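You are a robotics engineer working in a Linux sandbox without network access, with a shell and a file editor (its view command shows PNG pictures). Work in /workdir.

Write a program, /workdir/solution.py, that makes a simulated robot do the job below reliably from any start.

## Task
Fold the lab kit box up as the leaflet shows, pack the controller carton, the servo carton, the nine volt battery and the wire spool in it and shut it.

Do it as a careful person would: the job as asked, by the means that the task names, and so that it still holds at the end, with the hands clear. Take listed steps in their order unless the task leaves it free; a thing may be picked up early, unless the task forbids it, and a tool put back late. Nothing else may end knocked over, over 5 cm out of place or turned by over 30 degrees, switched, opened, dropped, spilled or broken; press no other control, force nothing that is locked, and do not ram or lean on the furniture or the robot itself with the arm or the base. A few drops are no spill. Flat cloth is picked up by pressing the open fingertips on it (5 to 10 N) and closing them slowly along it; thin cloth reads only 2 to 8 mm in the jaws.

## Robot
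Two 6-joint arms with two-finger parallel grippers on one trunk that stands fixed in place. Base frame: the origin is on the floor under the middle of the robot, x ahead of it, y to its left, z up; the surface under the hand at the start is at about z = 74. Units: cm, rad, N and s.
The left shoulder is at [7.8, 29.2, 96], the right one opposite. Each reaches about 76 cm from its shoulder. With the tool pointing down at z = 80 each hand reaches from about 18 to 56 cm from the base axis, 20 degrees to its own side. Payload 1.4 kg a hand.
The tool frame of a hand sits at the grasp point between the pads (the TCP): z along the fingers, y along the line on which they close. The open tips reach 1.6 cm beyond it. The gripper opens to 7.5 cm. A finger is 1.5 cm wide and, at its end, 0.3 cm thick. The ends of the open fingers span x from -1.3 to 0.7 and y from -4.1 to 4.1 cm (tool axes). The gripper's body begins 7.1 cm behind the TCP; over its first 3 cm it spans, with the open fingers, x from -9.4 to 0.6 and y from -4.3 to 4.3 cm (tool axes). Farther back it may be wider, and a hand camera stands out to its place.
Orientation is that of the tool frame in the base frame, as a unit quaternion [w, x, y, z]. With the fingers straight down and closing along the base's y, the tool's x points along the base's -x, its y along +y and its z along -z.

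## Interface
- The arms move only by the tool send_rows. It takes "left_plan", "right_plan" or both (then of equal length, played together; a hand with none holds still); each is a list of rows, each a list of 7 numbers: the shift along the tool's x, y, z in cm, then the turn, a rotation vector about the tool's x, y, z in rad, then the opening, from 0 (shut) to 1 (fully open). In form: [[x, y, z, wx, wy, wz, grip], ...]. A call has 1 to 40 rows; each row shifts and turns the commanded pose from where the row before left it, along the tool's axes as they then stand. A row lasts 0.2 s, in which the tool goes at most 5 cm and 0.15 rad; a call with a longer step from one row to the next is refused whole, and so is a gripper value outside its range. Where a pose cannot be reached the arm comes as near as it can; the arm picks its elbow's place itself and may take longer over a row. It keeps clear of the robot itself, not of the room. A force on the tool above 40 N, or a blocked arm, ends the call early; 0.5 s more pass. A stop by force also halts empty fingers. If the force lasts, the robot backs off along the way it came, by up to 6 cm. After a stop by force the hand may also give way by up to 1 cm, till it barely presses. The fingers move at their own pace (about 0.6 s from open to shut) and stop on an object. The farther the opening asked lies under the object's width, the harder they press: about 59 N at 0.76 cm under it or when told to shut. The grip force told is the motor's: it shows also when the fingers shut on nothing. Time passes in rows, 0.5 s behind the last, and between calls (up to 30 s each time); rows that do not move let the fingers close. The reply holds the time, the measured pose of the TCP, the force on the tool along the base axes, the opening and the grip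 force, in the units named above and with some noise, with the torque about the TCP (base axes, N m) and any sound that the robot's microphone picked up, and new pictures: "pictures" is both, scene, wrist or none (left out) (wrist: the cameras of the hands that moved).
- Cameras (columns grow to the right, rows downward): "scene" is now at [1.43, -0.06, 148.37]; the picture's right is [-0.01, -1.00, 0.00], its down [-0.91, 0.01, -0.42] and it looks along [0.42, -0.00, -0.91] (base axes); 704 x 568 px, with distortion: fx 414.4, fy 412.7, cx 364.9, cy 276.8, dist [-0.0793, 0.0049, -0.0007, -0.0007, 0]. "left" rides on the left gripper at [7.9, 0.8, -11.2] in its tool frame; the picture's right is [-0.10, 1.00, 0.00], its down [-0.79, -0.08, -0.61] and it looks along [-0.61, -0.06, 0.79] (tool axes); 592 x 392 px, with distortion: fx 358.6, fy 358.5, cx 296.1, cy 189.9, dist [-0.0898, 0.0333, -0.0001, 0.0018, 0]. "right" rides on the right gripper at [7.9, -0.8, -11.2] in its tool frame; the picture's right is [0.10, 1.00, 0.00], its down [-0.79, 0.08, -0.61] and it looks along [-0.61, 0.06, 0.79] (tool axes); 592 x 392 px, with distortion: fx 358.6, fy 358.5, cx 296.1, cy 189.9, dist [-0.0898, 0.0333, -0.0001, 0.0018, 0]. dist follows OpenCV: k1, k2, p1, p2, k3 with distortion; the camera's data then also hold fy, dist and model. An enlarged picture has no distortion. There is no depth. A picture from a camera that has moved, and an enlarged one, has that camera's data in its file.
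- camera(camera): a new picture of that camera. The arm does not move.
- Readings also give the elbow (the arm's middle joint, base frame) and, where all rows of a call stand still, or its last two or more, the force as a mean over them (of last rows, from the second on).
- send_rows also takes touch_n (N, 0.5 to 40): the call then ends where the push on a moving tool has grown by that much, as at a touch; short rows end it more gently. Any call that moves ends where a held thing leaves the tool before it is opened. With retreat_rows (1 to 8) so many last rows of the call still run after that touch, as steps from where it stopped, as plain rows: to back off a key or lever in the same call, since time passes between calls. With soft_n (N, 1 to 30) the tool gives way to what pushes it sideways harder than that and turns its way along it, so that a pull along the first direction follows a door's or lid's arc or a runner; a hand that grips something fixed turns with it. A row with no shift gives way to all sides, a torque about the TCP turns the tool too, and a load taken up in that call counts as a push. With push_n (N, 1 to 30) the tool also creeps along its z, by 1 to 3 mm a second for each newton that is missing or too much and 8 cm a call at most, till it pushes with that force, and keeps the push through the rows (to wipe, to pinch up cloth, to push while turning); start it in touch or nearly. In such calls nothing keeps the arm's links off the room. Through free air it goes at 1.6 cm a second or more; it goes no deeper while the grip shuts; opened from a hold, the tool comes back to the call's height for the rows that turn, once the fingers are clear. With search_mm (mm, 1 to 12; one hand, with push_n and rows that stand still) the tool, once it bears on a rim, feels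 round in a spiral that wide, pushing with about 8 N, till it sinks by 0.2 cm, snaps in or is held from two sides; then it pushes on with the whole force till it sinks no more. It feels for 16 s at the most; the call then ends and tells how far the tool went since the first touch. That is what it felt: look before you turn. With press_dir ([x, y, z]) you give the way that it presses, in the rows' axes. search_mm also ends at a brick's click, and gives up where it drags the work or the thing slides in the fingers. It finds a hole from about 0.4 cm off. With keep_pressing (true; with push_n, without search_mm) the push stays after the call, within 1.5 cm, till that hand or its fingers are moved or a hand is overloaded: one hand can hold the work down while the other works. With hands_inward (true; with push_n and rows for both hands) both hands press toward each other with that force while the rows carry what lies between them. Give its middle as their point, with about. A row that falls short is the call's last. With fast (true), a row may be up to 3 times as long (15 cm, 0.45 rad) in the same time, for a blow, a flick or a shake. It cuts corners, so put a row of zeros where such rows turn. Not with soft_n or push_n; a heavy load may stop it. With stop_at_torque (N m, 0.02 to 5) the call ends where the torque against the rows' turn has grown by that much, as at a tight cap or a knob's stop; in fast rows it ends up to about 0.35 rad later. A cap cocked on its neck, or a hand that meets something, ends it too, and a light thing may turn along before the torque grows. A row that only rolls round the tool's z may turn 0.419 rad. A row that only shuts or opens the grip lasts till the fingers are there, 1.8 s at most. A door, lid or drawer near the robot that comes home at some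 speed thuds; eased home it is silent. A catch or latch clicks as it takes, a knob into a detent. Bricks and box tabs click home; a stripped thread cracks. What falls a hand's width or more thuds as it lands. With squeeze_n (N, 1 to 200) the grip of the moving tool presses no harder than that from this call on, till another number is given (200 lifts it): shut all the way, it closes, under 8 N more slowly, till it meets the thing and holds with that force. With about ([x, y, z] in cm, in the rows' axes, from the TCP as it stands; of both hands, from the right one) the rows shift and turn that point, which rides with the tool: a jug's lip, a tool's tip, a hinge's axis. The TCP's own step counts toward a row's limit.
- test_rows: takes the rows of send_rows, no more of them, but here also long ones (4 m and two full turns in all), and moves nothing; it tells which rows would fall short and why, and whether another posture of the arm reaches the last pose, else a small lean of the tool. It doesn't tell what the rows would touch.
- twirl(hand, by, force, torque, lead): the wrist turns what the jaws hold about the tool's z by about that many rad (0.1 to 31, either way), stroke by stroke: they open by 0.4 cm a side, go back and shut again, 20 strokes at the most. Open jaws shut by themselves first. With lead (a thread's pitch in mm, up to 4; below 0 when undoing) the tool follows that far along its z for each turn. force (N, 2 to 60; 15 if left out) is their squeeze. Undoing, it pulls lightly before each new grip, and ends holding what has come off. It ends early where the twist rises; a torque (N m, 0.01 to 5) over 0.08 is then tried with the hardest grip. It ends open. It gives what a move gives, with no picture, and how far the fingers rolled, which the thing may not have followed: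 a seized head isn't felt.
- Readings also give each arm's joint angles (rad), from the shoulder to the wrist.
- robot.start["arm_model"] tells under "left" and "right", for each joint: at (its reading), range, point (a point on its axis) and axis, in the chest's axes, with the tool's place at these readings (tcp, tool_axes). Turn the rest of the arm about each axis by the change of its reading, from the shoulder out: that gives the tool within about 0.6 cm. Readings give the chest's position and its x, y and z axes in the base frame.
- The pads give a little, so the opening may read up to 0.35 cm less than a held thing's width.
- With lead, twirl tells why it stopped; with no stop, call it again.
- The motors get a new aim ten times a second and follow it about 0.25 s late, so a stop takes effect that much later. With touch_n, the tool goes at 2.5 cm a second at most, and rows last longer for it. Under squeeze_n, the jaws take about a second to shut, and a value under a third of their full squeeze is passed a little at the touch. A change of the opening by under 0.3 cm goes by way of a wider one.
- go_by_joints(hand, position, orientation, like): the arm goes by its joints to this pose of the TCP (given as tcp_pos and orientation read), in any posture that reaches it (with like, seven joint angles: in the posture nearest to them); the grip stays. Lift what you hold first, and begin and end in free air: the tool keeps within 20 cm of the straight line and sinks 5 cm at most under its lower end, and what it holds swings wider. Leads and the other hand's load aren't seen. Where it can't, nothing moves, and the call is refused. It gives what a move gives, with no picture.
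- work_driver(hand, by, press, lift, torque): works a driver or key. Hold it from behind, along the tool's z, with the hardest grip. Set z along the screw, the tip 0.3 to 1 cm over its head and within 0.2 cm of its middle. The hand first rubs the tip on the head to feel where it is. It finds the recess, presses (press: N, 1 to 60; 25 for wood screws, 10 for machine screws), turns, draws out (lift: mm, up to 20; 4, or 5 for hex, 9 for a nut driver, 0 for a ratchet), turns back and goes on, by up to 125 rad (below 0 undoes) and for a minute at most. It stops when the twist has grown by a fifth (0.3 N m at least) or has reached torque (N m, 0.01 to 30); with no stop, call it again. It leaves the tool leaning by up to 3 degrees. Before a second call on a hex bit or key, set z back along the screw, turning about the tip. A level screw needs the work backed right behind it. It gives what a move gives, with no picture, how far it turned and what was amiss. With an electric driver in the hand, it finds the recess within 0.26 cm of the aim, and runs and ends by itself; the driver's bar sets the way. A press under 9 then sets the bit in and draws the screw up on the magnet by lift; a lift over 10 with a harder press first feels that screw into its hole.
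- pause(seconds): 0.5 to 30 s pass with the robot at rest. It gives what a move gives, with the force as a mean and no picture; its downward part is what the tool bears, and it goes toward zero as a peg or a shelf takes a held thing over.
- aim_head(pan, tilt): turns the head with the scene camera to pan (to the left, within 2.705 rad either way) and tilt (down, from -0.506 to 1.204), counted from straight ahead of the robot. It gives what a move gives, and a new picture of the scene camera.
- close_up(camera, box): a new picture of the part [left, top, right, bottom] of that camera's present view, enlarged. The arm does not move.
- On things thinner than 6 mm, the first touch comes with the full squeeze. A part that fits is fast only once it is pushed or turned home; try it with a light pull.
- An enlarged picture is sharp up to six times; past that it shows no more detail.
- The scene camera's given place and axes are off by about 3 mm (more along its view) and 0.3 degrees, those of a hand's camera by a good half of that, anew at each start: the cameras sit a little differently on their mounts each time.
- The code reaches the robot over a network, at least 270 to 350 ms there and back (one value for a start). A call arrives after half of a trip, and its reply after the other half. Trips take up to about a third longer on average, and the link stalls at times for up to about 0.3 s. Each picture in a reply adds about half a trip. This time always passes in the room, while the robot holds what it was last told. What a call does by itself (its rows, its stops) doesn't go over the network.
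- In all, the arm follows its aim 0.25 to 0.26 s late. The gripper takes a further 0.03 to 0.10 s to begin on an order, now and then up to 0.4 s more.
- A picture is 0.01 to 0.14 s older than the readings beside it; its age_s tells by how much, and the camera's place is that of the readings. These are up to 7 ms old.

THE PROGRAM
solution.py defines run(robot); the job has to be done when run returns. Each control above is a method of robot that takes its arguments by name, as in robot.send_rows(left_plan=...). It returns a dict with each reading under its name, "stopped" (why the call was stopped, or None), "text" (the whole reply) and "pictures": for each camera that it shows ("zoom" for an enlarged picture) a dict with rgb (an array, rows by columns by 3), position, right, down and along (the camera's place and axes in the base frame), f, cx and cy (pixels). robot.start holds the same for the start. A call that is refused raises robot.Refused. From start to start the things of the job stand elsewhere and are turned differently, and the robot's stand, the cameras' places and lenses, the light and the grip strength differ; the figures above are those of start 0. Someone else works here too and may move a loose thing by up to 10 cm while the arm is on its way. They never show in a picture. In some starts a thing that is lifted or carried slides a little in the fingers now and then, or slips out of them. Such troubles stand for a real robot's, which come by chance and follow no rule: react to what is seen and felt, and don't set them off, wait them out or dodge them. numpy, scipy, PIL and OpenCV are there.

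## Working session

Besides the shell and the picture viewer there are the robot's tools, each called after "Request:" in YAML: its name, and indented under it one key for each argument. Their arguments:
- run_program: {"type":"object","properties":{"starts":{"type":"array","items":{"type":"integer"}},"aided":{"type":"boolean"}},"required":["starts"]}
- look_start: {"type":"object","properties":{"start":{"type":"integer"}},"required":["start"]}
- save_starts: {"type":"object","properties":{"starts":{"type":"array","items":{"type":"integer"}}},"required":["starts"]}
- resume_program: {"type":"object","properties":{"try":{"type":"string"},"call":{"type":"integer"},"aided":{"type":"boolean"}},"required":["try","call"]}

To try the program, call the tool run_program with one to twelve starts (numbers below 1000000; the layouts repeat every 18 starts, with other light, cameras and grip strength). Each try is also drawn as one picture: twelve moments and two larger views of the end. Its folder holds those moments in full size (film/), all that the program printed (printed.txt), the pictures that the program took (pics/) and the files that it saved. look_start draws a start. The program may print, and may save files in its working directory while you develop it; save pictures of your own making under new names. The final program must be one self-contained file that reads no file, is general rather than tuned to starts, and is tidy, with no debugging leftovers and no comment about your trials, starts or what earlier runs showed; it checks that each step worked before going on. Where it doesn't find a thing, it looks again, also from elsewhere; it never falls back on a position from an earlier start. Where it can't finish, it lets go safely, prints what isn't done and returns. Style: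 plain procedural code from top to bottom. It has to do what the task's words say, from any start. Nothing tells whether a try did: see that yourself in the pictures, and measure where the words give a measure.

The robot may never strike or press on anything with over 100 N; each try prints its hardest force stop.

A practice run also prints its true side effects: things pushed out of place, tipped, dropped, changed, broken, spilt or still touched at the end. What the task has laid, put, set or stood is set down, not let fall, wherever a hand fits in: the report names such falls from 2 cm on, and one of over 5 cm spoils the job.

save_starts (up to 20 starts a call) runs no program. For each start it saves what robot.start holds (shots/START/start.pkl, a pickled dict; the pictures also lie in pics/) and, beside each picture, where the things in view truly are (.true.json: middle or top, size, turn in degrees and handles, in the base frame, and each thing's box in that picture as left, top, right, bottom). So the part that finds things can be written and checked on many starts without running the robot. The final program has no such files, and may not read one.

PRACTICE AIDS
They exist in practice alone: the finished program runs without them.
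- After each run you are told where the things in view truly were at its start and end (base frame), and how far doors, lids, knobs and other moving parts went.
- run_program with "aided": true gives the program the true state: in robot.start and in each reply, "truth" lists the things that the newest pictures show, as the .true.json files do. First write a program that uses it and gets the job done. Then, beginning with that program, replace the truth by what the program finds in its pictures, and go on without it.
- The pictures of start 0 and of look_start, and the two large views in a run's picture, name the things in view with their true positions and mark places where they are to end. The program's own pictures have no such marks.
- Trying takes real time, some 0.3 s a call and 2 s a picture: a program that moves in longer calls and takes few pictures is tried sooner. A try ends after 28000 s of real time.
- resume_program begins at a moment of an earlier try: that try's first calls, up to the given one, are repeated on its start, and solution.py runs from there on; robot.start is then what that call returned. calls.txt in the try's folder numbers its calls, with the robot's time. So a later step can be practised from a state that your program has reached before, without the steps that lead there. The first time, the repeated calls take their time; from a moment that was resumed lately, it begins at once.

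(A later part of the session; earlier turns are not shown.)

```bash
cd /workdir; cat dev/st4.py; echo ------; cat dev/st2.py; echo ------; cat dev/pl.py; echo -----; cat dev/old/e17.py; echo ----; tail -30 runs/061_start17/solution.py
```

```text
Z=np.array([0,0,1.])
def lean(d,t): return rot(np.cross(Z,np.array(d,float)/np.linalg.norm(d)),np.radians(t))
def hold_down(o,p,R,F=20):
    move(**{o:[W(np.add(p,(0,0,8)),R,g=0,j=True,v=4)]+press(o,p,R,F)})
def let_up(o,p,R,z=9): return [W(p,R),W(np.add(p,(0,0,z)),R)]
def az(a): return frame([0,0,-1],[*cs(a),0])
def away(h): return A((30,36*SIDE[h],90),lean((0,SIDE[h],0),10)@az(180),v=4.5,j=True,g=0)
def drag(h,p,R,poses,g=.4):
    p=np.array(p,float)
    move(**{h:[W(p+6*Z,R,g=g,j=True,v=4),W(p,R,v=1.2),W(p,R,g=0)]},hold=4,tag='take')
    for c,yaw in poses:
        S['box']=(np.array([*c,74.]),rz(yaw));move(**{h:W(p+.1*Z,R,v=1.2)},hold=2,tag='drag')
    move(**{h:[W(p,R,g=g)]*4+[W(p+6*Z,R)]},tag='drop');rebox()
def ear(h,s,e,flip,a0,a1,wait=15):
    c=np.array([9.65*s,7.31*e,0]);tag='lr'[s>0]+'fb'[e>0]+'e';M=lambda a:ry(1*s)@rz(s*e*a)
    R=az(90*e*flip);a2=min(88,a1-20)
    def P(a,g,dz=0,v=1): return W(c+M(a)@(0,4*e,4)+dz*Z,M(a)@R,g=g,v=v)
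    move(**{h:[dict(P(a0,.5,4,4),j=True),P(a0,.5,v=1.5),P(a0,.25),P(a0,.25),P(a0,0)]},hold=3)
    move(**{h:[P(a,0) for a in np.linspace(a0,a1,int((a1-a0)/14)+2)[1:]]},hold=wait,tag=tag)
    move(**{h:[P(a,0) for a in np.linspace(a1,a2,6)[1:]]+[P(a2,.35)]*3+[P(a2,.35,4,2)]},tag=tag+' rel')
class Edge:
    def __init__(s,c,d,L,R0): s.c=np.array(c,float);s.d=np.array(d,float);s.L=L;s.R0=R0
    def P(s,r,z,t,Fr=0,Fz=0,v=.5,up=0,g=.45):
        o=(.6*np.sign(np.round(-s.R0[2,0],2)),3.75*g*np.sign(s.R0[:,1]@s.d),1.6-up)
        return W(s.c+r*s.d+z*Z,lean(s.d,t)@s.R0,o,-Fr*s.d+Fz*Z,g=g,v=v)
    def arc(s,a,r,t,Fr,Ft,v=.4,**k):
        x,n=cs(a);return s.P(r*x+.14*n,r*n+.14-.14*x,t,Fr*x+Ft*n,-Fr*n+Ft*x,v,**k)
def crack(h,E,Fr,M,o,hp,HR,tag,t=5):
    L=E.L;Ft=M/L;P=lambda *a,**k:E.P(*a,**k,g=.9);arc=lambda *a:E.arc(*a,g=.9)
    move(**{h:[dict(P(L+1.1,7,t,v=4),j=True),P(L+1.1,1,t,v=2),P(L+1.1,0,t,0,-3,.35),P(L,0,t,.7*Fr,-3,.4),P(L,0,t,Fr,-3)]},tag=tag+' in')
    move(**{h:[arc(2,L,t,Fr,.25*Ft,.3),arc(10,L,t,Fr,.7*Ft,.35),arc(22,L,t+2,Fr,Ft),arc(35,L,t+5,Fr,Ft),arc(48,L,t+9,.9*Fr,.9*Ft)],o:[W(hp,HR,F=.4*Fr*E.d-22*Z)]},hold=10,tag=tag+' lift')
def fold(h,E,Fr,M,o,hp,HR,over,Fo,tag,wait=25):
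    P,arc,L=E.P,E.arc,E.L;Ft=.7*M/(L-1.2)
    crack(h,E,Fr,M,o,hp,HR,tag)
    move(**{h:[arc(33,L,14,1,0,.8,g=.9),arc(28,L+1.5,18,0,0,.8,g=.9)]+[arc(28,L+1.5,20,0,0,g=g) for g in (.8,.7,.6,.5,.45)]+[arc(27,L+.9,25,0,0,.8,up=1.2)],o:W(hp,HR,F=-12*Z)},tag=tag+' out')
    move(**{h:[arc(30,L,25,2,1,up=1.2),arc(45,L,25,2,.7*Ft,.5,up=1.2),arc(65,L,25,1,.8*Ft,.6,up=1.2),arc(80,L-1.2,25,0,Ft,.6)]},tag=tag+' up')
    move(**{h:[arc(a,L-1.2,t,0,Ft,.7) for a,t in ((100,25),(120,20),(135,15)) if a<over]+[arc(over,L-1.2,15,0,Fo or Ft,.7)]},hold=wait,tag=tag+' over')
    move(**{h:[arc(a,L-1.2,t,0,0,1.2) for a,t in ((125,15),(100,20),(70,20)) if a<over]+[P(2,8,20,v=2)]},tag=tag+' rel')
HR=lean((.3,1,0),28)@az(10);hp=np.array((0,3,.28))
def front(h,o,R0):
    E=Edge((0,-7.65,0),(0,-1,0),11.15,R0);L=E.L;P,arc=E.P,E.arc
    crack(h,E,6.5,28,o,hp,HR,'front')
    move(**{h:[arc(33,L,14,0,0,1,g=.9),arc(30,L+1.5,18,0,0,1,g=.9),P(L+1.5,8,25,v=2,g=.9),P(L+2.5,8,25,g=0,v=.7),P(L+2.5,1.5,45,g=0,v=2)],o:W(hp,HR,F=-12*Z)},tag='out')
    if ang('fw')[0]<12: return
    move(**{h:[arc(12,L-1.5,45,0,0,1.2,g=0),arc(30,L-1.8,45,0,2,.7,g=0),arc(47,L-2,45,0,2.5,.7,g=0),arc(65,L-2.5,35,0,2.5,.7,g=0),arc(80,L-3,35,0,2.5,.7,g=0)]},tag='80')
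    def P(v,z,t,F=(0,0),g=0,sp=.6): return W((0,v,z),lean((0,-1,0),t)@R0,(0,3.75*g*np.sign(R0[1,1]),1.6),(0,*F),g=g,v=sp)
    def a2(a,t,F,r=4.4,gap=None):
        x,n=cs(a);v=-7.65+.67*a/180+r*n+.15*x;z=5.45+r*x+.15*n
        return P(v,z,t,F,min(.85,(v+7.9)/cs(t)[0]/7.5 if gap is None else gap/7.5))
    move(**{h:[P(-9,7.9,35,(2,0),g) for g in (0,.1,.2,.3,.4,.5,.6,.7,.8)]},tag='open')
    move(**{h:[a2(0,35,(2,0),3.6,gap=6),a2(10,35,(4,-.5),4.1,gap=6),a2(45,35,(4.5,-4),gap=6),a2(70,30,(2.5,-5),gap=6),a2(90,25,(1,-5.5))]},tag='r90')
    move(**{h:[a2(100,20,(1,-5.5)),a2(110,15,(1,-5.5)),a2(120,10,(1.5,-5.5)),a2(130,5,(2,-5))]},tag='r130')
    move(**{h:[a2(140,0,(2,-5)),a2(150,0,(2,-4)),a2(160,0,(2,-3))]},tag='r160')
    move(**{h:[a2(170,0,(2,-2)),a2(180,0,(2,-2)),P(-6.85,1.5,0,(1,-2),.11)]},hold=3,tag='pinch');mark('pinch')
    move(**{h:[P(-6.85,1.5,0,g=.11)]+[P(-6,1.5,0,g=.35)]*3+[P(-6,8,0,g=.35,sp=2)]},tag='free');return ang('fw')[0]>80
def seat(h,u):
    R=az(55)
    move(**{h:[W((u,-7.2,8),R,g=0,j=True),W((u,-7.2,6.3),R),W((u,-7.2,5.6),R,F=(0,0,-4),v=.4)]},tag='seat')
    for F in (10,15): r=move(**{h:W((u,-7.2,5.6),R,F=(0,0,-F))},hold=2,tag='F%d'%F)
    move(**{h:[W((u,-7.2,5.6),R),W((u,-7.2,9),R)]},tag='off')
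def ears():
    Rh=lean((.3,1,0),22)@az(20);ph=np.array((0,10.5,.28));hold_down('right',ph,Rh,15)
    ear('left',-1,-1,1,-42,142);ear('left',1,-1,1,-42,55,8);ear('left',1,-1,-1,20,142)
    move(right=let_up('right',ph,Rh));rebox()
    HL=lean((.3,-1,0),22)@az(-20);hl=np.array((0,-11,.28));move(right=away('right'),left=W(hl+9*Z,HL,g=0,j=True));hold_down('left',hl,HL,15)
    ear('right',-1,1,1,-42,142);ear('right',1,1,1,-42,55,8);ear('right',1,1,-1,20,142)
    move(left=let_up('left',hl,HL));rebox();mark('ears')
HL=lean((0,-1,0),30)@az(0);hl=np.array((0,-.8,.28))
def onlid(b,l,p): return (0,7.65,.14)+rx(b)@((0,5.32,0)+rx(l)@np.subtract(p,(0,12.97,0)))
def prelift():
    E=Edge((0,12.97,0),(0,1,0),18.95,az(0));L=E.L;P=lambda *a,**k:E.P(*a,**k,g=.45);arc=lambda *a:E.arc(*a,g=.45)
    move(right=[dict(P(L+1.1,7,5,v=4),j=True),P(L+1.1,1,5,v=2),P(L+1.1,0,5,0,-3,.35),P(L,0,5,4.5,-3,.4),P(L,0,5,6,-3)],tag='lid in')
    move(right=[arc(1,L,4,7,.3,.3),arc(8,L,0,7,.6,.5),arc(18,L+.1,-7,7,1,.7),arc(33,L+.3,-18,7,1.5,.7)],hold=20,tag='lid lift')
    move(right=[arc(22,L+.2,-10,4,.5,1.2),arc(13,L+.1,-3,1,0,1.2),arc(12,L+2,0,0,0,1),P(L+5,6,15,v=2),P(L+4,1,50,v=2)],tag='lid out')
    if not DRY and ang('l')[0]<3: raise SystemExit
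    def Q(b,l,g,t=None,T=0,N=0,r=29.2,v=1.2):
        t=90-b-l if t is None else t
        return W(onlid(b,l,(0,r,-.14)),lean(E.d,t)@E.R0,(0,3.75*g*np.sign(E.R0[1,1]),1.6),rx(b+.75*l)@(0,T,N),g,v)
    move(right=[P(L-.5,.6,50,v=.8),Q(4,5,.45,52,N=.3),Q(9,14,.45,54,N=.7),Q(14,22,.45,N=1)]+[Q(14,22,g,N=1) for g in (.35,.25,.15,.05,0)],left=W((0,-7.3,3.5),rx(-5)@az(0),F=(0,-2,-14)),hold=3,tag='lid pinch')
    move(right=[Q(20,20,0,T=5,N=1.2),Q(34,17,0,T=7,N=1),Q(50,15,0,T=7,N=.9),Q(66,14,0,T=6,N=.9)],hold=22,tag='lid up');snap('up',(0,15,3),90)
    move(right=[Q(52,13,0,T=2,N=.4),Q(39,12,0)]+[Q(38,11,.3)]*3+[Q(38,11,.3,r=34,v=2)],left=W((0,-7.3,3.5),az(0),F=(0,0,-10)),tag='lid free');snap('free',(0,15,3),90)
def wing(s,a0,a1,wait,t=10):
    b,l=ang('bw','l') if not DRY else (38,11);tag='lr'[s>0]+'lw'
    def P(a,g,back=0,v=1,r=2.9):
        d=rx(b+l)@(s*cs(a)[0],0,cs(a)[1]);return W(onlid(b,l,(9.19*s,22.8+back,0))+r*d,frame(rx(b+l)@(0,-1,0),-d)@ry(t),g=g,v=v)
    g=.6+a0/100;r=3.2-a0/50
    move(right=[dict(P(a0,g,5.5,4,r),j=True),P(a0,g,v=1.5,r=r),P(a0,.5),P(a0,.3),P(a0,.2),P(a0,0)],hold=3,tag=tag+' in')
    move(right=[P(a,0) for a in np.linspace(a0,a1,int((a1-a0)/14)+2)[1:]],hold=wait,tag=tag)
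    move(right=[P(a,0) for a in np.linspace(a1,92,6)[1:]]+[P(92,.35)]*3+[P(92,.35,5.5,2)],tag=tag+' rel')
def flap():
    b,l=ang('bw','l') if not DRY else (38,11)
    def P(b,l,a,g,back=0,v=1.2,T=0,N=0):
        d=rx(b+l+a)@(0,1,0);return W(onlid(b,l,(.5,27.29,0))+(1.5+back)*d,frame(-d,(1,0,0))@ry(-28),F=rx(b+.75*l)@(0,T,N),g=g,v=v)
    move(right=[dict(P(b,l,0,.7,5,4),j=True),P(b,l,0,.7),P(b,l,0,.3),P(b,l,0,.3),P(b,l,0,0)],hold=3,tag='lf in')
    move(right=[P(b,l,25,0),P(36,10,55,0),P(28,8,85,0),P(21,6,107,0),P(17,5,124,0)],hold=25,tag='lf')
    move(right=[P(*x,0) for x in ((22,7,106),(27,8,88),(31,9,73))]+[P(31,9,73,.4)]*3+[P(31,9,73,.4,5,2)],tag='lf rel')
def lidwork():
    p=np.array((0,-7.3,3.5));R=az(0)
    move(left=[W(p+6*Z,R,g=.4,j=True,v=4),W(p,R,v=1.2),W(p,R,g=0)],hold=4,tag='take');move(left=W(p,R,F=(0,2,-14)))
    def to(x,y,yaw):
        move(left=W(p,R));S['box']=(np.array([x,y,74.]),rz(yaw));move(left=[W(p+.1*Z,R,v=1.2),W(p,R,F=(0,0,-10))],hold=2,tag='drag');rebox()
    prelift();mark('pre');to(42,10,-200)
    wing(-1,0,157,25);move(right=W((0,36,24),az(0),j=True,v=4));to(44,10,-190);wing(1,32,157,25,0);move(right=W((3,36,24),az(0),j=True,v=4));to(39,7,-182)
    mark('wings');snap('wings',(0,15,3),90);flap();snap('flap',(0,15,3),90);move(right=W((3,33,24),az(0),j=True,v=4));to(39,4,-186);move(left=[W(p,R)]+[W(p,R,g=.4)]*3+[W(p+7*Z,R)]);rebox();mark('lid')
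def servo(h,most=3):
    w=S[h+'w'];p,R=rd(S['r'],h);e=w['p']-p-R@w['o']
    if DRY: e=e*0
    return dict(w,F=w['F']+np.clip(2*e,-most,most))
def close():
    R0=az(0);V=np.array((0,1,0));b,l=25,6
    def U(b,l,r,t,N=0,T=0,back=0,v=1.2):
        return W(onlid(b,l,(1.5,12.97+r,-.3-back)),lean(V,t)@R0,TIP,rx(b+l)@(0,T,N),0,v)
    def C(v,z,t=55,F=(0,0),sp=2): return W((-1.5,v,z),lean(-V,t)@R0,(0,.75*np.sign(R0[1,1]),1.6),(0,*F),.2,sp)
    move(left=[dict(C(-7.4,9),j=True),C(-7.4,6.6),C(-7.4,5.6,55,(0,-3),.35),C(-7.4,5.6,55,(0,-10)),C(-7.4,5.6,55,(2,-12))],tag='hold')
    move(right=[dict(U(b,l,22,20,back=0,v=3),j=True),U(b,l,18,58,back=2.5,v=2.5),U(b,l,13,60,back=.9,v=1.5)],tag='around')
    move(right=[U(40,8,12.5,58,1),U(60,10,12,58,1.2),U(88,12,11,58,1.4)],tag='88')
    move(right=[U(90,24,10.5,55,2.5),U(90,40,10,53,3.3),U(90,61,9.5,52,3.3,v=.8)],hold=3,tag='61');snap('61',(0,0,5),70)
    move(left=[C(-7.3,5.8),C(-6.7,6.1,40,sp=.4),C(-6.55,5.5,25,(1,0),sp=.4),C(-6.55,4.9,12,(2,0),sp=.4)],hold=3,tag='horn');snap('horn',(0,0,5),70)
    move(right=[U(90,69,9.5,50,4,v=.4),U(90,77,9.5,48,4.5,v=.4)],left=[C(-6.55,4.9,15,(2,0)),C(-6.5,5.1,27,(2,0))],hold=3,tag='77');snap('77',(0,0,5),70)
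    move(left=[C(-7.2,6.3,35,sp=.5),C(-9.5,8.5,40,sp=1),away('left')],tag='out');snap('out',(0,0,5),70)
    move(right=[U(90,90,10,35,7,v=.3)],hold=3,tag='90');snap('90',(0,0,5),70)
    move(right=[U(90,90,10,30,15)],hold=10,tag='15N')
    move(right=[U(90,90,10,30),U(90,90,7,30,back=9)],hold=10,tag='rel');snap('rel',(0,0,5),70)
    move(right=[away('right')],hold=30);snap('shut',(0,0,5),70);mark('shut')
def pack(h,name,to,w):
    t=S['T'].get(name) or dict(centre=dict(cc=[34.1,37.4],sc=[45.9,29.2],nvb=[28,-43.2],ws=[38.3,-43.1])[name],yaw=dict(cc=147,sc=92,nvb=0,ws=180)[name])
    p=np.array([*t['centre'][:2],74.3]);R=max((az(t['yaw']+k) for k in (0,180)),key=lambda R:ik(h,p,R)[1]);to=np.array([*to,.6]);g=(w+.9)/7.5
    H=18 if h=='right' else 9;via=[W((2,17,18),lean((.6,1,0),18)@az(0),j=True,v=3)]*(h=='right');move(**{h:[A(p+H*Z,R,g=1,j=True,v=4),A(p+3*Z,R,v=3),A(p,R,v=1.5)]});move(**{h:[A(p,R,g=0)]},hold=4,tag='grip '+name,squeeze_n=25)
    move(**{h:[A(p+H*Z,R),*via,W(to+9*Z,az(0),j=True,v=3),W(to+2*Z,az(0),v=1.5),W(to,az(0),v=.6)]},tag='put');move(**{h:[W(to,az(0),g=g)]*4+[W(to+9*Z,az(0))]+via},squeeze_n=200)
------
Z=np.array([0,0,1.])
def lean(d,t):
    "turn that leans the hand's body by t degrees toward the level direction d"
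    return rot(np.cross(Z,np.array(d,float)/np.linalg.norm(d)),np.radians(t))
def hold_down(o,p,R,F=20):
    move(**{o:[W(np.add(p,(0,0,8)),R,g=0)]+press(o,p,R,F)})
def let_up(o,p,R,z=9):
    return [W(p,R),W(np.add(p,(0,0,z)),R)]
def fold_flat(h,c,d,L,R0,o,hp,HR,over,k=1.,Fo=3.5,wait=30,tag=''):
    c=np.array(c,float);d=np.array(d,float);off=(.6*np.sign(np.round(-R0[2,0],2)),.25*np.sign(-R0[:,1]@d),1.6)
    def P(r,z,t,Fr=0,Fz=0,v=.5): return W(c+r*d+z*Z,lean(d,t)@R0,off,k*(-Fr*d+Fz*Z),g=0,v=v)
    def arc(a,r,t,Fr,Ft,v=.4):
        x,n=cs(a);return P(r*x-.14*n,r*n+.14-.14*x,t,Fr*x+Ft*n,-Fr*n+Ft*x,v)
    move(**{h:[P(L+1.2,7,5,v=3),P(L+1.2,1.2,5,v=2),P(L+1.2,0,5,0,-2,.35),P(L,0,5,6,-3,.4)]},tag=tag+' in')
    move(**{h:[arc(0,L,5,13,-2),arc(3,L,5,13,1.5,.3),arc(15,L,5,13,4.5,.3),arc(26,L,5,13,5,.3),arc(40,L,5,12,5,.3)],o:[W(hp,HR,F=5*k*d-22*Z)]},hold=3,tag=tag+' lift')
    move(**{h:[arc(28,L+.3,5,0,0,1),P(L+1.3,1.2,10,v=1),P(L+1.1,.1,10,0,-1)],o:W(hp,HR,F=3*k*d-20*Z)},tag=tag+' out')
    move(**{h:[P(L-.2,.1,10,3,0,.5),arc(8,L-.3,15,7,2.5),arc(22,L-.4,25,7,4),P(L*.52,L*.47,25,6,0),arc(80,L-1.1,25,0,3.5,.6)]},tag=tag+' up')
    move(**{h:[arc(a,L-1.1,t,0,3.5,.7) for a,t in ((100,25),(120,20),(135,15)) if a<over]+[arc(over,L-1.1,10,0,Fo,.7)],o:W(hp,HR,F=-12*Z)},hold=wait,tag=tag+' over')
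    move(**{h:[arc(a,L-1.1,t,0,0,1.2) for a,t in ((125,15),(100,20),(70,20)) if a<over]+[P(2,8,20,v=2)]},tag=tag+' rel')

def az(a): return frame([0,0,-1],[*cs(a),0])
def away(h): return A((30,36*SIDE[h],90),lean((0,SIDE[h],0),10)@az(180),v=4.5,j=True,g=0)
def shift(h,name,to):
    t=S['T'][name];p=np.array([*t['centre'][:2],74.25]);to=np.array([*to,74.25])
    R=max((az(t['yaw']+k) for k in (0,180)),key=lambda R:ik(h,p,R)[1])
    move(**{h:[A(p+8*Z,R,g=1,j=True,v=4),A(p,R,v=1.5)]});move(**{h:[A(p,R,g=0)]},hold=4,tag='grip '+name,squeeze_n=25)
    move(**{h:[A(p+3*Z,R),A(to+3*Z,az(180)),A(to,az(180),v=1)]});move(**{h:[A(to,az(180),g=1)]*4+[A(to+8*Z,az(180))]},squeeze_n=200)
def drag(h,p,R,poses):
    p=np.array(p,float);out=np.array([np.sign(p[0])*.3,0,0])
    move(**{h:[W(p+out+6*Z,R,g=.4,j=True,v=4),W(p+out,R,v=1.2),W(p,R,g=0)]},hold=4,tag='take')
    for c,yaw in poses:
        S['box']=(np.array([*c,74.]),rz(yaw));move(**{h:W(p+.1*Z,R,v=1.2)},hold=2,tag='drag')
    move(**{h:[W(p,R,g=.35)]*4+[W(p+6*Z,R)]},tag='drop');rebox()
def ear(h,s,e,flip,skew,tilt,over=135,wait=20):
    c=np.array([9.65*s,7.31*e,0]);tag='lr'[s>0]+'fb'[e>0]+'e';M=lambda a:ry(3*s)@rz(s*e*a)
    R=lean((0,-e,0),tilt)@az(90*e*flip)
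    def P(a,b,g,dz=0,v=1): return W(c+M(a)@(0,3.5*e,2.4)+dz*Z,M(b)@R,g=g,v=v)
    move(**{h:[dict(P(-3,skew,.45,6,4),j=True),P(-3,skew,.45,v=1.5),P(skew/2,skew,.2),P(skew/2,skew,.2),P(skew,skew,0)]},hold=3,tag=tag+' in')
    move(**{h:[P(a,a,0) for a in range(45,over+1,15)]},hold=wait,tag=tag)
    move(**{h:[P(a,a,0) for a in range(over-15,89,-15)]+[P(85,85,.3)]*3+[P(85,85,.3,6,2)]},tag=tag+' rel')
def front(h,R0,steps):
    def P(v,z,t,F=(0,0),g=0,sp=.8): return W((0,v,z),lean((0,-1,0),t)@R0,(0,(3.75*g+.2*(g==0))*np.sign(R0[1,1]),1.6),(0,*F),g=g,v=sp)
    def arc(c,a,r,t,Fr,Ft,sp=.6): x,n=cs(a);return P(c-r*x-.14*n,r*n+.14-.14*x,t,(Fr*x+Ft*n,-Fr*n+Ft*x),0,sp)
    c=-7.65;L=11.15
    if 0 in steps:
        move(**{h:[dict(P(-20,7,5,sp=4),j=True),P(-20,1.2,5,sp=2),P(-20,0,5,(0,-2),sp=.35),P(-18.8,0,5,(5,-2.5),sp=.4)]},tag='in')
        move(**{h:[arc(c,0,L,5,7,-2),arc(c,3,L,5,7,.7,.3),arc(c,10,L,5,7,2,.4),arc(c,16,L-.1,25,6,2,.4),arc(c,20,L-.2,50,5,2,.4)]},tag='lean')
        move(**{h:[arc(c,30,L-1.2,50,3,2.5,.4),arc(c,47,L-1.8,45,0,2.5)]},hold=15,tag='45');tipzoom(h,TIP,'45',70)
        if ang('fw')[0]<15: return
        move(**{h:[arc(c,15,L-1.8,45,0,0,1.2),P(-20,2,30,sp=1.5),P(-20,2,0)]},tag='rel');mark('set')
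    def edge(e,w,t,F,d,k=1.3):
        x,n=cs(e);c,m=cs(w);a,b=cs(min(e,100-t));return P(-7.65-5.32*c-5.8*x+k*cs(max(e,100-t))[0]-.15*n,.14+5.32*m+5.8*n-k*cs(max(e,100-t))[1]-.15*x*(e>100),t,np.multiply(F,cs(-d)),sp=.4)
    c=-12.9;L=4.5
    if 1 in steps:
        move(**{h:[P(-20,3,0),edge(28,18,0,0,0),edge(30,16,0,7,15),edge(42,14,0,9,20)]},tag='e40')
< truncated lines 186-430 >
...94\x89\x88\x87\x94R\x94(K\x03h\x16NNNJ\xff\xff\xff\xffJ\xff\xff\xff\xffK\x00t\x94b\x89C\x188\xcf;i%\x9f=@S\xb6\xdet\x88\xfcA@\xcf,\xec3\xd3\xf4V@\x94t\x94bh\x08h\x0bK\x00\x85\x94h\r\x87\x94R\x94(K\x01K\x03K\x03\x86\x94hD\x89CH!\x96\xe6\x08Z\xf1\xef\xbf\xf5.\xb0\x13\xbc\x82\xae\xbf\xfeTR/\x87/s?0\x99\x16\x1c\x9cu\xae\xbfu\xa4TA\xfdr\xef?XyW{6c\xc6\xbf\\9\xdaL\xf7\xd5w?'\x99\x1e\x80\x18b\xc6\xbf\xd5\xe3\xef\x89\xa2\x81\xef\xbf\x94t\x94b\x86\x94\x8c\x05leftw\x94}\x94(\x8c\x01p\x94h\x08h\x0bK\x00\x85\x94h\r\x87\x94R\x94(K\x01K\x03\x85\x94hD\x89C\x18\x00\x00\x00\x00\x00\x00>@\x00\x00\x00\x00\x00\x00B@\x00\x00\x00\x00\x00\x80V@\x94t\x94b\x8c\x01R\x94h\x08h\x0bK\x00\x85\x94h\r\x87\x94R\x94(K\x01K\x03K\x03\x86\x94hD\x89CH\x00\x00\x00\x00\x00\x00\xf0\xbf\x07\\\x143&\xa6\xa1<\x00\x00\x00\x00\x00\x00\x00\x00\xc7\xde\x10%\x82a\xa1<\x17\x1c\x81\x8c\x8b\x83\xef?\x89s\x0b~\x1a:\xc6\xbf\xd6I\xbc\t\x8c\x84x\xbc\x89s\x0b~\x1a:\xc6\xbf\x17\x1c\x81\x8c\x8b\x83\xef\xbf\x94t\x94b\x8c\x01o\x94h\x08h\x0bK\x00\x85\x94h\r\x87\x94R\x94(K\x01K\x03\x85\x94hD\x89C\x18\x00\x00\x00\x00\x00\x00\x00\x00\x00\x00\x00\x00\x00\x00\x00\x00\x9a\x99\x99\x99\x99\x99\xf9?\x94t\x94b\x8c\x01F\x94h\x08h\x0bK\x00\x85\x94h\r\x87\x94R\x94(K\x01K\x03\x85\x94hD\x89C\x18\x00\x00\x00\x00\x00\x00\x00\x00\x00\x00\x00\x00\x00\x00\x00\x00\x00\x00\x00\x00\x00\x00\x00\x00\x94t\x94b\x8c\x01g\x94K\x00\x8c\x01v\x94G@\x12\x00\x00\x00\x00\x00\x00\x8c\x01j\x94\x88u\x8c\x05lefts\x94h\x08h\x0bK\x00\x85\x94h\r\x87\x94R\x94(K\x01K\x06\x85\x94hD\x89C0\x00\x00\x00\x00\x00\x00\xf0\xbf\x00\x00\x00\x00\x00\x00\xf0\xbf\x00\x00\x00\x00\x00\x00\xf0?\x00\x00\x00\x00\x00\x00\xf0?\x00\x00\x00\x00\x00\x00\xf0\xbf\x00\x00\x00\x00\x00\x00\xf0\xbf\x94t\x94b\x8c\x05right\x94h\x08h\x0bK\x00\x85\x94h\r\x87\x94R\x94(K\x01K\x03\x85\x94hD\x89C\x18\x80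,\x0b\x9e\xd7\xca=@\xd1\xef\x9d\xba\x08:B\xc05\x9a\xe2\xf1\x0e\x05W@\x94t\x94bh\x08h\x0bK\x00\x85\x94h\r\x87\x94R\x94(K\x01K\x03K\x03\x86\x94hD\x89CH\xbbi\xdd\xea\xf5\xfe\xef\xbf\xb5\xdc\xdd\x91^f\x8a\xbf;\x98E\x9dQ*\x83\xbf\xf1\xe3+\ne\x8a\x8d\xbfv\xbe\xe5\xd1;l\xef?V\x10O-\xa5!\xc8?n\x8b\x02\r_\xaf{?\xdfg\xf0\xd4H%\xc8?*\xf8\x9bx\xbcl\xef\xbf\x94t\x94b\x86\x94\x8c\x06rightw\x94}\x94(hQh\x08h\x0bK\x00\x85\x94h\r\x87\x94R\x94(K\x01K\x03\x85\x94hD\x89C\x18\x00\x00\x00\x00\x00\x00>@\x00\x00\x00\x00\x00\x00B\xc0\x00\x00\x00\x00\x00\x80V@\x94t\x94bhXh\x08h\x0bK\x00\x85\x94h\r\x87\x94R\x94(K\x01K\x03K\x03\x86\x94hD\x89CH\x00\x00\x00\x00\x00\x00\xf0\xbf\x07\\\x143&\xa6\xa1<\x00\x00\x00\x00\x00\x00\x00\x00\xc7\xde\x10%\x82a\xa1<\x17\x1c\x81\x8c\x8b\x83\xef?\x89s\x0b~\x1a:\xc6?\xd6I\xbc\t\x8c\x84x<\x89s\x0b~\x1a:\xc6?\x17\x1c\x81\x8c\x8b\x83\xef\xbf\x94t\x94bh_h\x08h\x0bK\x00\x85\x94h\r\x87\x94R\x94(K\x01K\x03\x85\x94hD\x89C\x18\x00\x00\x00\x00\x00\x00\x00\x00\x00\x00\x00\x00\x00\x00\x00\x00\x9a\x99\x99\x99\x99\x99\xf9?\x94t\x94bhfh\x08h\x0bK\x00\x85\x94h\r\x87\x94R\x94(K\x01K\x03\x85\x94hD\x89C\x18\x00\x00\x00\x00\x00\x00\x00\x00\x00\x00\x00\x00\x00\x00\x00\x00\x00\x00\x00\x00\x00\x00\x00\x00\x94t\x94bhmK\x00hnG@\x12\x00\x00\x00\x00\x00\x00ho\x88u\x8c\x06rights\x94h\x08h\x0bK\x00\x85\x94h\r\x87\x94R\x94(K\x01K\x06\x85\x94hD\x89C0\x00\x00\x00\x00\x00\x00\xf0\xbf\x00\x00\x00\x00\x00\x00\xf0\xbf\x00\x00\x00\x00\x00\x00\xf0?\x00\x00\x00\x00\x00\x00\xf0?\x00\x00\x00\x00\x00\x00\xf0?\x00\x00\x00\x00\x00\x00\xf0\xbf\x94t\x94b\x8c\x05leftg\x94K\x00\x8c\x06rightg\x94K\x00\x8c\x04tbox\x94h\x08h\x0bK\x00\x85\x94h\r\x87\x94R\x94(K\x01K\x03\x85\x94hD\x89C\x18fffff\xa6B@\x9a\x99\x99\x99\x99\x99\t@\x00\x00\x00\x00\x00\x80R@\x94t\x94bh\x08h\x0bK\x00\x85\x94h\r\x87\x94R\x94(K\x01K\x03K\x03\x86\x94hD\x89CH\x00\x00\x00\x00\x00\x00\xf0\xbf\x07\\\x143&\xa6\xa1<\x00\x00\x00\x00\x00\x00\x00\x00\x07\\\x143&\xa6\xa1\xbc\x00\x00\x00\x00\x00\x00\xf0\xbf\x00\x00\x00\x00\x00\x00\x00\x00\x00\x00\x00\x00\x00\x00\x00\x00\x00\x00\x00\x00\x00\x00\x00\x00\x00\x00\x00\x00\x00\x00\xf0?\x94t\x94b\x86\x94\x8c\x03box\x94h\x08h\x0bK\x00\x85\x94h\r\x87\x94R\x94(K\x01K\x03\x85\x94hD\x89C\x18fffff\xa6B@\x9a\x99\x99\x99\x99\x99\t@\x00\x00\x00\x00\x00\x80R@\x94t\x94bh\x08h\x0bK\x00\x85\x94h\r\x87\x94R\x94(K\x01K\x03K\x03\x86\x94hD\x89CH\x00\x00\x00\x00\x00\x00\xf0\xbf\x07\\\x143&\xa6\xa1<\x00\x00\x00\x00\x00\x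00\x00\x00\x07\\\x143&\xa6\xa1\xbc\x00\x00\x00\x00\x00\x00\xf0\xbf\x00\x00\x00\x00\x00\x00\x00\x00\x00\x00\x00\x00\x00\x00\x00\x00\x00\x00\x00\x00\x00\x00\x00\x00\x00\x00\x00\x00\x00\x00\xf0?\x94t\x94b\x86\x94\x8c\x03ang\x94}\x94(\x8c\x02ls\x94G@VL\xcc\xcc\xcc\xcc\xcd\x8c\x02rs\x94G@VL\xcc\xcc\xcc\xcc\xcd\x8c\x03lbe\x94G@T\x0c\xcc\xcc\xcc\xcc\xcd\x8c\x03lfe\x94G@Vffffff\x8c\x03rbe\x94G@S\xec\xcc\xcc\xcc\xcc\xcd\x8c\x03rfe\x94G@Vffffff\x8c\x02bw\x94G\x80\x00\x00\x00\x00\x00\x00\x00\x8c\x02fw\x94G@Vffffff\x8c\x02wt\x94G@SL\xcc\xcc\xcc\xcc\xcd\x8c\x02iw\x94G@Ys33333\x8c\x03llw\x94G\x00\x00\x00\x00\x00\x00\x00\x00\x8c\x01l\x94G\x00\x00\x00\x00\x00\x00\x00\x00\x8c\x02lf\x94G\x00\x00\x00\x00\x00\x00\x00\x00\x8c\x03rlw\x94G\x00\x00\x00\x00\x00\x00\x00\x00u\x8c\x01T\x94}\x94(\x8c\x03lkb\x94}\x94(\x8c\x04name\x94\x8c\x0blab kit box\x94\x8c\x06centre\x94]\x94(G@B\xa6fffffG@\t\x99\x99\x99\x99\x99\x9aG@R\x8c\xcc\xcc\xcc\xcc\xcde\x8c\x04size\x94]\x94(G@3L\xcc\xcc\xcc\xcc\xcdG@.\x99\x99\x99\x99\x99\x9aG?\xd3333333e\x8c\x03yaw\x94G\xc0f\x80\x00\x00\x00\x00\x00\x8c\x04tilt\x94K\x00\x8c\nfoot_top_z\x94]\x94(G@R\x80\x00\x00\x00\x00\x00G@R\x9333333eu\x8c\x02cc\x94}\x94(h\xd8\x8c\x11controller carton\x94h\xda]\x94(G@A\x0c\xcc\xcc\xcc\xcc\xcdG@B\xb333333G@R\xc0\x00\x00\x00\x00\x00eh\xdc]\x94(G@\x1e\x00\x00\x00\x00\x00\x00G@\x14\xcc\xcc\xcc\xcc\xcc\xcdG@\x00\x00\x00\x00\x00\x00\x00eh\xdeG@b`\x00\x00\x00\x00\x00h\xdfK\x00h\xe0]\x94(G@R\x80\x00\x00\x00\x00\x00G@S\x00\x00\x00\x00\x00\x00eu\x8c\x01i\x94}\x94(h\xd8\x8c\x12lab kit box inside\x94\x8c\x03top\x94]\x94(G@B\xa6fffffG@\x08\x00\x00\x00\x00\x00\x00G@R\x9333333eh\xdc]\x94(G@0\x99\x99\x99\x99\x99\x9aG@'333333eh\xdeG\xc0f\x80\x00\x00\x00\x00\x00u\x8c\x02sc\x94}\x94(h\xd8\x8c\x0cservo carton\x94h\xda]\x94(G@F\xf333333G@=333333G@R\xc0\x00\x00\x00\x00\x00eh\xdc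]\x94(G@\x16ffffffG@\x0effffffG@\x00\x00\x00\x00\x00\x00\x00eh\xdeG@W\x00\x00\x00\x00\x00\x00h\xdfK\x00h\xe0]\x94(G@R\x80\x00\x00\x00\x00\x00G@S\x00\x00\x00\x00\x00\x00eu\x8c\x03nvb\x94}\x94(\x8c\x04name\x94\x8c\x11nine volt battery\x94\x8c\x06centre\x94]\x94(G@<\x00\x00\x00\x00\x00\x00G\xc0E\x99\x99\x99\x99\x99\x9aG@R\xb333333e\x8c\x04size\x94]\x94(G@\x13333333G@\x04\xcc\xcc\xcc\xcc\xcc\xcdG?\xfb333333e\x8c\x03yaw\x94G\x00\x00\x00\x00\x00\x00\x00\x00\x8c\x04tilt\x94K\x00\x8c\nfoot_top_z\x94]\x94(G@R\x80\x00\x00\x00\x00\x00G@R\xec\xcc\xcc\xcc\xcc\xcdeu\x8c\x02ws\x94}\x94(h\xf6\x8c\nwire spool\x94h\xf8]\x94(G@C&fffffG\xc0E\x8c\xcc\xcc\xcc\xcc\xcdG@R\xc0\x00\x00\x00\x00\x00eh\xfa]\x94(G@\x13333333G@\x13333333G@\x00\x00\x00\x00\x00\x00\x00eh\xfcG\xc0f`\x00\x00\x00\x00\x00h\xfdK\x00h\xfe]\x94(G@R\x80\x00\x00\x00\x00\x00G@S\x00\x00\x00\x00\x00\x00euh\xc6}\x94(\x8c\x04name\x94\x8c\x15lab kit box left side\x94\x8c\x06centre\x94]\x94(G@G\x80\x00\x00\x00\x00\x00G@\t\x99\x99\x99\x99\x99\x9aG@S333333e\x8c\x05moves\x94\x8c\x05turns\x94\x8c\x04axis\x94]\x94(G\x00\x00\x00\x00\x00\x00\x00\x00G\xbf\xf0\x00\x00\x00\x00\x00\x00G\x00\x00\x00\x00\x00\x00\x00\x00e\x8c\x05pivot\x94]\x94(G@Gs33333G@\t\x99\x99\x99\x99\x99\x9aG@R\x8c\xcc\xcc\xcc\xcc\xcde\x8c\x03now\x94G@VL\xcc\xcc\xcc\xcc\xcd\x8c\tshut_open\x94]\x94(G@V\x80\x00\x00\x00\x00\x00G\x00\x00\x00\x00\x00\x00\x00\x00euh\xc7}\x94(h\xd8\x8c\x16lab kit box right side\x94h\xda]\x94(G@;\x99\x99\x99\x99\x99\x9aG@\x08\xcc\xcc\xcc\xcc\xcc\xcdG@S333333e\x8c\x05moves\x94\x8c\x05turns\x94\x8c\x04axis\x94]\x94(G\x00\x00\x00\x00\x00\x00\x00\x00G?\xf0\x00\x00\x00\x00\x00\x00G\x00\x00\x00\x00\x00\x00\x00\x00e\x8c\x05pivot\x94]\x94(G@;\x99\x99\x99\x99\x99\x9aG@\x08\xcc\xcc\xcc\xcc\xcc\xcdG@R\x8c\xcc\xcc\xcc\xcc\xcde\x8c\x03now\x94G@VL\xcc\xcc\xcc\xcc\xcd\x8c\tshut_open\x94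]\x94(G@V\x80\x00\x00\x00\x00\x00G\x00\x00\x00\x00\x00\x00\x00\x00euh\xc8}\x94(j\x07\x01\x00\x00\x8c\x19lab kit box left back ear\x94j\t\x01\x00\x00]\x94(G@F\x0c\xcc\xcc\xcc\xcc\xcdG\xc0\x12ffffffG@S333333e\x8c\x07handles\x94]\x94]\x94(G@D\xf333333G\xc0\x14\x00\x00\x00\x00\x00\x00G@R\xf333333eaj\x0b\x01\x00\x00\x8c\x05turns\x94j\r\x01\x00\x00]\x94(G\xbf\x84z\xe1G\xae\x14{G\x00\x00\x00\x00\x00\x00\x00\x00G\xbf\xf0\x00\x00\x00\x00\x00\x00ej\x0f\x01\x00\x00]\x94(G@G\x80\x00\x00\x00\x00\x00G\xc0\x10ffffffG@S9\x99\x99\x99\x99\x9aej\x11\x01\x00\x00G@T\x0c\xcc\xcc\xcc\xcc\xcdj\x12\x01\x00\x00]\x94(G@V\x80\x00\x00\x00\x00\x00G\x00\x00\x00\x00\x00\x00\x00\x00euh\xc9}\x94(h\xd8\x8c\x1alab kit box left front ear\x94h\xda]\x94(G@F\x00\x00\x00\x00\x00\x00G@%\x00\x00\x00\x00\x00\x00G@S333333e\x8c\x07handles\x94]\x94]\x94(G@D\xd9\x99\x99\x99\x99\x9aG@%\x00\x00\x00\x00\x00\x00G@R\xf333333eaj\x17\x01\x00\x00\x8c\x05turns\x94j\x19\x01\x00\x00]\x94(G?\x84z\xe1G\xae\x14{G\x00\x00\x00\x00\x00\x00\x00\x00G?\xf0\x00\x00\x00\x00\x00\x00ej\x1b\x01\x00\x00]\x94(G@Gs33333G@%\x00\x00\x00\x00\x00\x00G@S9\x99\x99\x99\x99\x9aej\x1d\x01\x00\x00G@Vffffffj\x1e\x01\x00\x00]\x94(G@V\x80\x00\x00\x00\x00\x00G\x00\x00\x00\x00\x00\x00\x00\x00euh\xca}\x94(h\xd8\x8c\x1alab kit box right back ear\x94h\xda]\x94(G@>\x80\x00\x00\x00\x00\x00G\xc0\x12\xcc\xcc\xcc\xcc\xcc\xcdG@S333333ej-\x01\x00\x00]\x94]\x94(G@@Y\x99\x99\x99\x99\x9aG\xc0\x14ffffffG@S\x19\x99\x99\x99\x99\x9aeaj\x17\x01\x00\x00\x8c\x05turns\x94j\x19\x01\x00\x00]\x94(G\xbf\x84z\xe1G\xae\x14{G\x00\x00\x00\x00\x00\x00\x00\x00G?\xf0\x00\x00\x00\x00\x00\x00ej\x1b\x01\x00\x00]\x94(G@;\x99\x99\x99\x99\x99\x9aG\xc0\x10\xcc\xcc\xcc\xcc\xcc\xcdG@S9\x99\x99\x99\x99\x9aej\x1d\x01\x00\x00G@S\xec\xcc\xcc\xcc\xcc\xcdj\x1e\x01\x00\x00]\x94(G@V\x80\x00\x00\x00\x00\x00G\x00\x00\x00\x00\x00\x00\x00\x00euh\xcb}\x94(h\xd8\x8c\x1blab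 kit box right front ear\x94h\xda]\x94(G@>\x80\x00\x00\x00\x00\x00G@%\x00\x00\x00\x00\x00\x00G@S333333ej-\x01\x00\x00]\x94]\x94(G@@ffffffG@%\x00\x00\x00\x00\x00\x00G@S \x00\x00\x00\x00\x00eaj\x17\x01\x00\x00\x8c\x05turns\x94j\x19\x01\x00\x00]\x94(G?\x84z\xe1G\xae\x14{G\x00\x00\x00\x00\x00\x00\x00\x00G\xbf\xf0\x00\x00\x00\x00\x00\x00ej\x1b\x01\x00\x00]\x94(G@;\x99\x99\x99\x99\x99\x9aG@$\xcc\xcc\xcc\xcc\xcc\xcdG@S9\x99\x99\x99\x99\x9aej\x1d\x01\x00\x00G@Vffffffj\x1e\x01\x00\x00]\x94(G@V\x80\x00\x00\x00\x00\x00G\x00\x00\x00\x00\x00\x00\x00\x00euh\xcc}\x94(h\xd8\x8c\x15lab kit box back wall\x94h\xda]\x94(G@B\xa6fffffG\xc0\x1c\xcc\xcc\xcc\xcc\xcc\xcdG@R\x8c\xcc\xcc\xcc\xcc\xcdej\x17\x01\x00\x00\x8c\x05turns\x94j\x19\x01\x00\x00]\x94(G\xbf\xf0\x00\x00\x00\x00\x00\x00G\x00\x00\x00\x00\x00\x00\x00\x00G\x00\x00\x00\x00\x00\x00\x00\x00ej\x1b\x01\x00\x00]\x94(G@B\xa6fffffG\xc0\x12\x00\x00\x00\x00\x00\x00G@R\x8c\xcc\xcc\xcc\xcc\xcdej\x1d\x01\x00\x00G\x80\x00\x00\x00\x00\x00\x00\x00j\x1e\x01\x00\x00]\x94(G@V\x80\x00\x00\x00\x00\x00G\x00\x00\x00\x00\x00\x00\x00\x00euh\xcd}\x94(h\xd8\x8c\x16lab kit box front wall\x94h\xda]\x94(G@B\x99\x99\x99\x99\x99\x9aG@%\x99\x99\x99\x99\x99\x9aG@S333333ej\x17\x01\x00\x00\x8c\x05turns\x94j\x19\x01\x00\x00]\x94(G?\xf0\x00\x00\x00\x00\x00\x00G\x00\x00\x00\x00\x00\x00\x00\x00G\x00\x00\x00\x00\x00\x00\x00\x00ej\x1b\x01\x00\x00]\x94(G@B\x99\x99\x99\x99\x99\x9aG@%\x99\x99\x99\x99\x99\x9aG@R\x86fffffej\x1d\x01\x00\x00G@Vffffffj\x1e\x01\x00\x00]\x94(G@V\x80\x00\x00\x00\x00\x00G\x00\x00\x00\x00\x00\x00\x00\x00euh\xce}\x94(h\xd8\x8c\x14lab kit box wall top\x94h\xda]\x94(G@B\x99\x99\x99\x99\x99\x9aG@%\x00\x00\x00\x00\x00\x00G@S\xe0\x00\x00\x00\x00\x00ej\x17\x01\x00\x00\x8c\x05turns\x94j\x19\x01\x00\x00]\x94(G?\xf0\x00\x00\x00\x00\x00\x00G\x00\x00\x00\x00\x00\x00\x00\x00G\x00\x00\x00\x00\x00\x00\x00\x00ej\x1b\x01\x00\x00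]\x94(G@B\x99\x99\x99\x99\x99\x9aG@%\xcc\xcc\xcc\xcc\xcc\xcdG@S\xe0\x00\x00\x00\x00\x00ej\x1d\x01\x00\x00G@SL\xcc\xcc\xcc\xcc\xcdj\x1e\x01\x00\x00]\x94(G@V\x80\x00\x00\x00\x00\x00G\x00\x00\x00\x00\x00\x00\x00\x00euh\xcf}\x94(h\xd8\x8c\x16lab kit box inner wall\x94h\xda]\x94(G@B\x99\x99\x99\x99\x99\x9aG@$333333G@S@\x00\x00\x00\x00\x00ej-\x01\x00\x00]\x94]\x94(G@B\x99\x99\x99\x99\x99\x9aG@$333333G@R\xcc\xcc\xcc\xcc\xcc\xcdeaj\x17\x01\x00\x00\x8c\x05turns\x94j\x19\x01\x00\x00]\x94(G?\xf0\x00\x00\x00\x00\x00\x00G\x00\x00\x00\x00\x00\x00\x00\x00G\x00\x00\x00\x00\x00\x00\x00\x00ej\x1b\x01\x00\x00]\x94(G@B\x99\x99\x99\x99\x99\x9aG@$ffffffG@S\xe6fffffej\x1d\x01\x00\x00G@Ys33333j\x1e\x01\x00\x00]\x94(G@V\x80\x00\x00\x00\x00\x00G\x00\x00\x00\x00\x00\x00\x00\x00euh\xd0}\x94(h\xd8\x8c\x19lab kit box left lid wing\x94h\xda]\x94(G@HL\xcc\xcc\xcc\xcc\xcdG\xc01333333G@R\x8c\xcc\xcc\xcc\xcc\xcdej-\x01\x00\x00]\x94]\x94(G@I&fffffG\xc02\x80\x00\x00\x00\x00\x00G@R\x8c\xcc\xcc\xcc\xcc\xcdeaj\x17\x01\x00\x00\x8c\x05turns\x94j\x19\x01\x00\x00]\x94(G\x00\x00\x00\x00\x00\x00\x00\x00G\xbf\xf0\x00\x00\x00\x00\x00\x00G\x00\x00\x00\x00\x00\x00\x00\x00ej\x1b\x01\x00\x00]\x94(G@GL\xcc\xcc\xcc\xcc\xcdG\xc00\xe6fffffG@R\x86fffffej\x1d\x01\x00\x00G\x00\x00\x00\x00\x00\x00\x00\x00j\x1e\x01\x00\x00]\x94(G@V\x80\x00\x00\x00\x00\x00G\x00\x00\x00\x00\x00\x00\x00\x00euh\xd1}\x94(h\xd8\x8c\x0flab kit box lid\x94h\xda]\x94(G@B\xb333333G\xc01\x00\x00\x00\x00\x00\x00G@R\x86fffffej\x17\x01\x00\x00\x8c\x05turns\x94j\x19\x01\x00\x00]\x94(G\xbf\xf0\x00\x00\x00\x00\x00\x00G\x00\x00\x00\x00\x00\x00\x00\x00G\x00\x00\x00\x00\x00\x00\x00\x00ej\x1b\x01\x00\x00]\x94(G@B\xa6fffffG\xc0#\x99\x99\x99\x99\x99\x9aG@R\x86fffffej\x1d\x01\x00\x00G\x00\x00\x00\x00\x00\x00\x00\x00j\x1e\x01\x00\x00]\x94(G@V\x80\x00\x00\x00\x00\x00G\x00\x00\x00\x00\x00\x00\x00\x00euh\xd2}\x94(h\xd8\x8c\x14lab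 kit box lid flap\x94h\xda]\x94(G@B\xb333333G\xc0:L\xcc\xcc\xcc\xcc\xcdG@R\x8c\xcc\xcc\xcc\xcc\xcdej-\x01\x00\x00]\x94]\x94(G@B\xb333333G\xc0;\xcc\xcc\xcc\xcc\xcc\xcdG@R\x8c\xcc\xcc\xcc\xcc\xcdeaj\x17\x01\x00\x00\x8c\x05turns\x94j\x19\x01\x00\x00]\x94(G\xbf\xf0\x00\x00\x00\x00\x00\x00G\x00\x00\x00\x00\x00\x00\x00\x00G\x00\x00\x00\x00\x00\x00\x00\x00ej\x1b\x01\x00\x00]\x94(G@B\xb333333G\xc08\x19\x99\x99\x99\x99\x9aG@R\x86fffffej\x1d\x01\x00\x00G\x00\x00\x00\x00\x00\x00\x00\x00j\x1e\x01\x00\x00]\x94(G@V\x80\x00\x00\x00\x00\x00G\x00\x00\x00\x00\x00\x00\x00\x00euh\xd3}\x94(h\xd8\x8c\x1alab kit box right lid wing\x94h\xda]\x94(G@:\x19\x99\x99\x99\x99\x9aG\xc01L\xcc\xcc\xcc\xcc\xcdG@R\x8c\xcc\xcc\xcc\xcc\xcdej-\x01\x00\x00]\x94]\x94(G@8\x80\x00\x00\x00\x00\x00G\xc02\x99\x99\x99\x99\x99\x9aG@R\x8c\xcc\xcc\xcc\xcc\xcdeaj\x17\x01\x00\x00\x8c\x05turns\x94j\x19\x01\x00\x00]\x94(G\x00\x00\x00\x00\x00\x00\x00\x00G?\xf0\x00\x00\x00\x00\x00\x00G\x00\x00\x00\x00\x00\x00\x00\x00ej\x1b\x01\x00\x00]\x94(G@<333333G\xc01\x00\x00\x00\x00\x00\x00G@R\x86fffffej\x1d\x01\x00\x00G\x00\x00\x00\x00\x00\x00\x00\x00j\x1e\x01\x00\x00]\x94(G@V\x80\x00\x00\x00\x00\x00G\x00\x00\x00\x00\x00\x00\x00\x00euu\x8c\x05shown\x94}\x94(\x8c\x02rs\x94G@V\x80\x00\x00\x00\x00\x00\x8c\x02ls\x94G@V\x80\x00\x00\x00\x00\x00\x8c\x03rbe\x94G@T \x00\x00\x00\x00\x00\x8c\x03rfe\x94G@Vffffff\x8c\x03lbe\x94G@T@\x00\x00\x00\x00\x00\x8c\x03lfe\x94G@Vffffff\x8c\x02iw\x94G@Y\x80\x00\x00\x00\x00\x00\x8c\x02wt\x94G@S@\x00\x00\x00\x00\x00\x8c\x02fw\x94G@VL\xcc\xcc\xcc\xcc\xcduu."
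```

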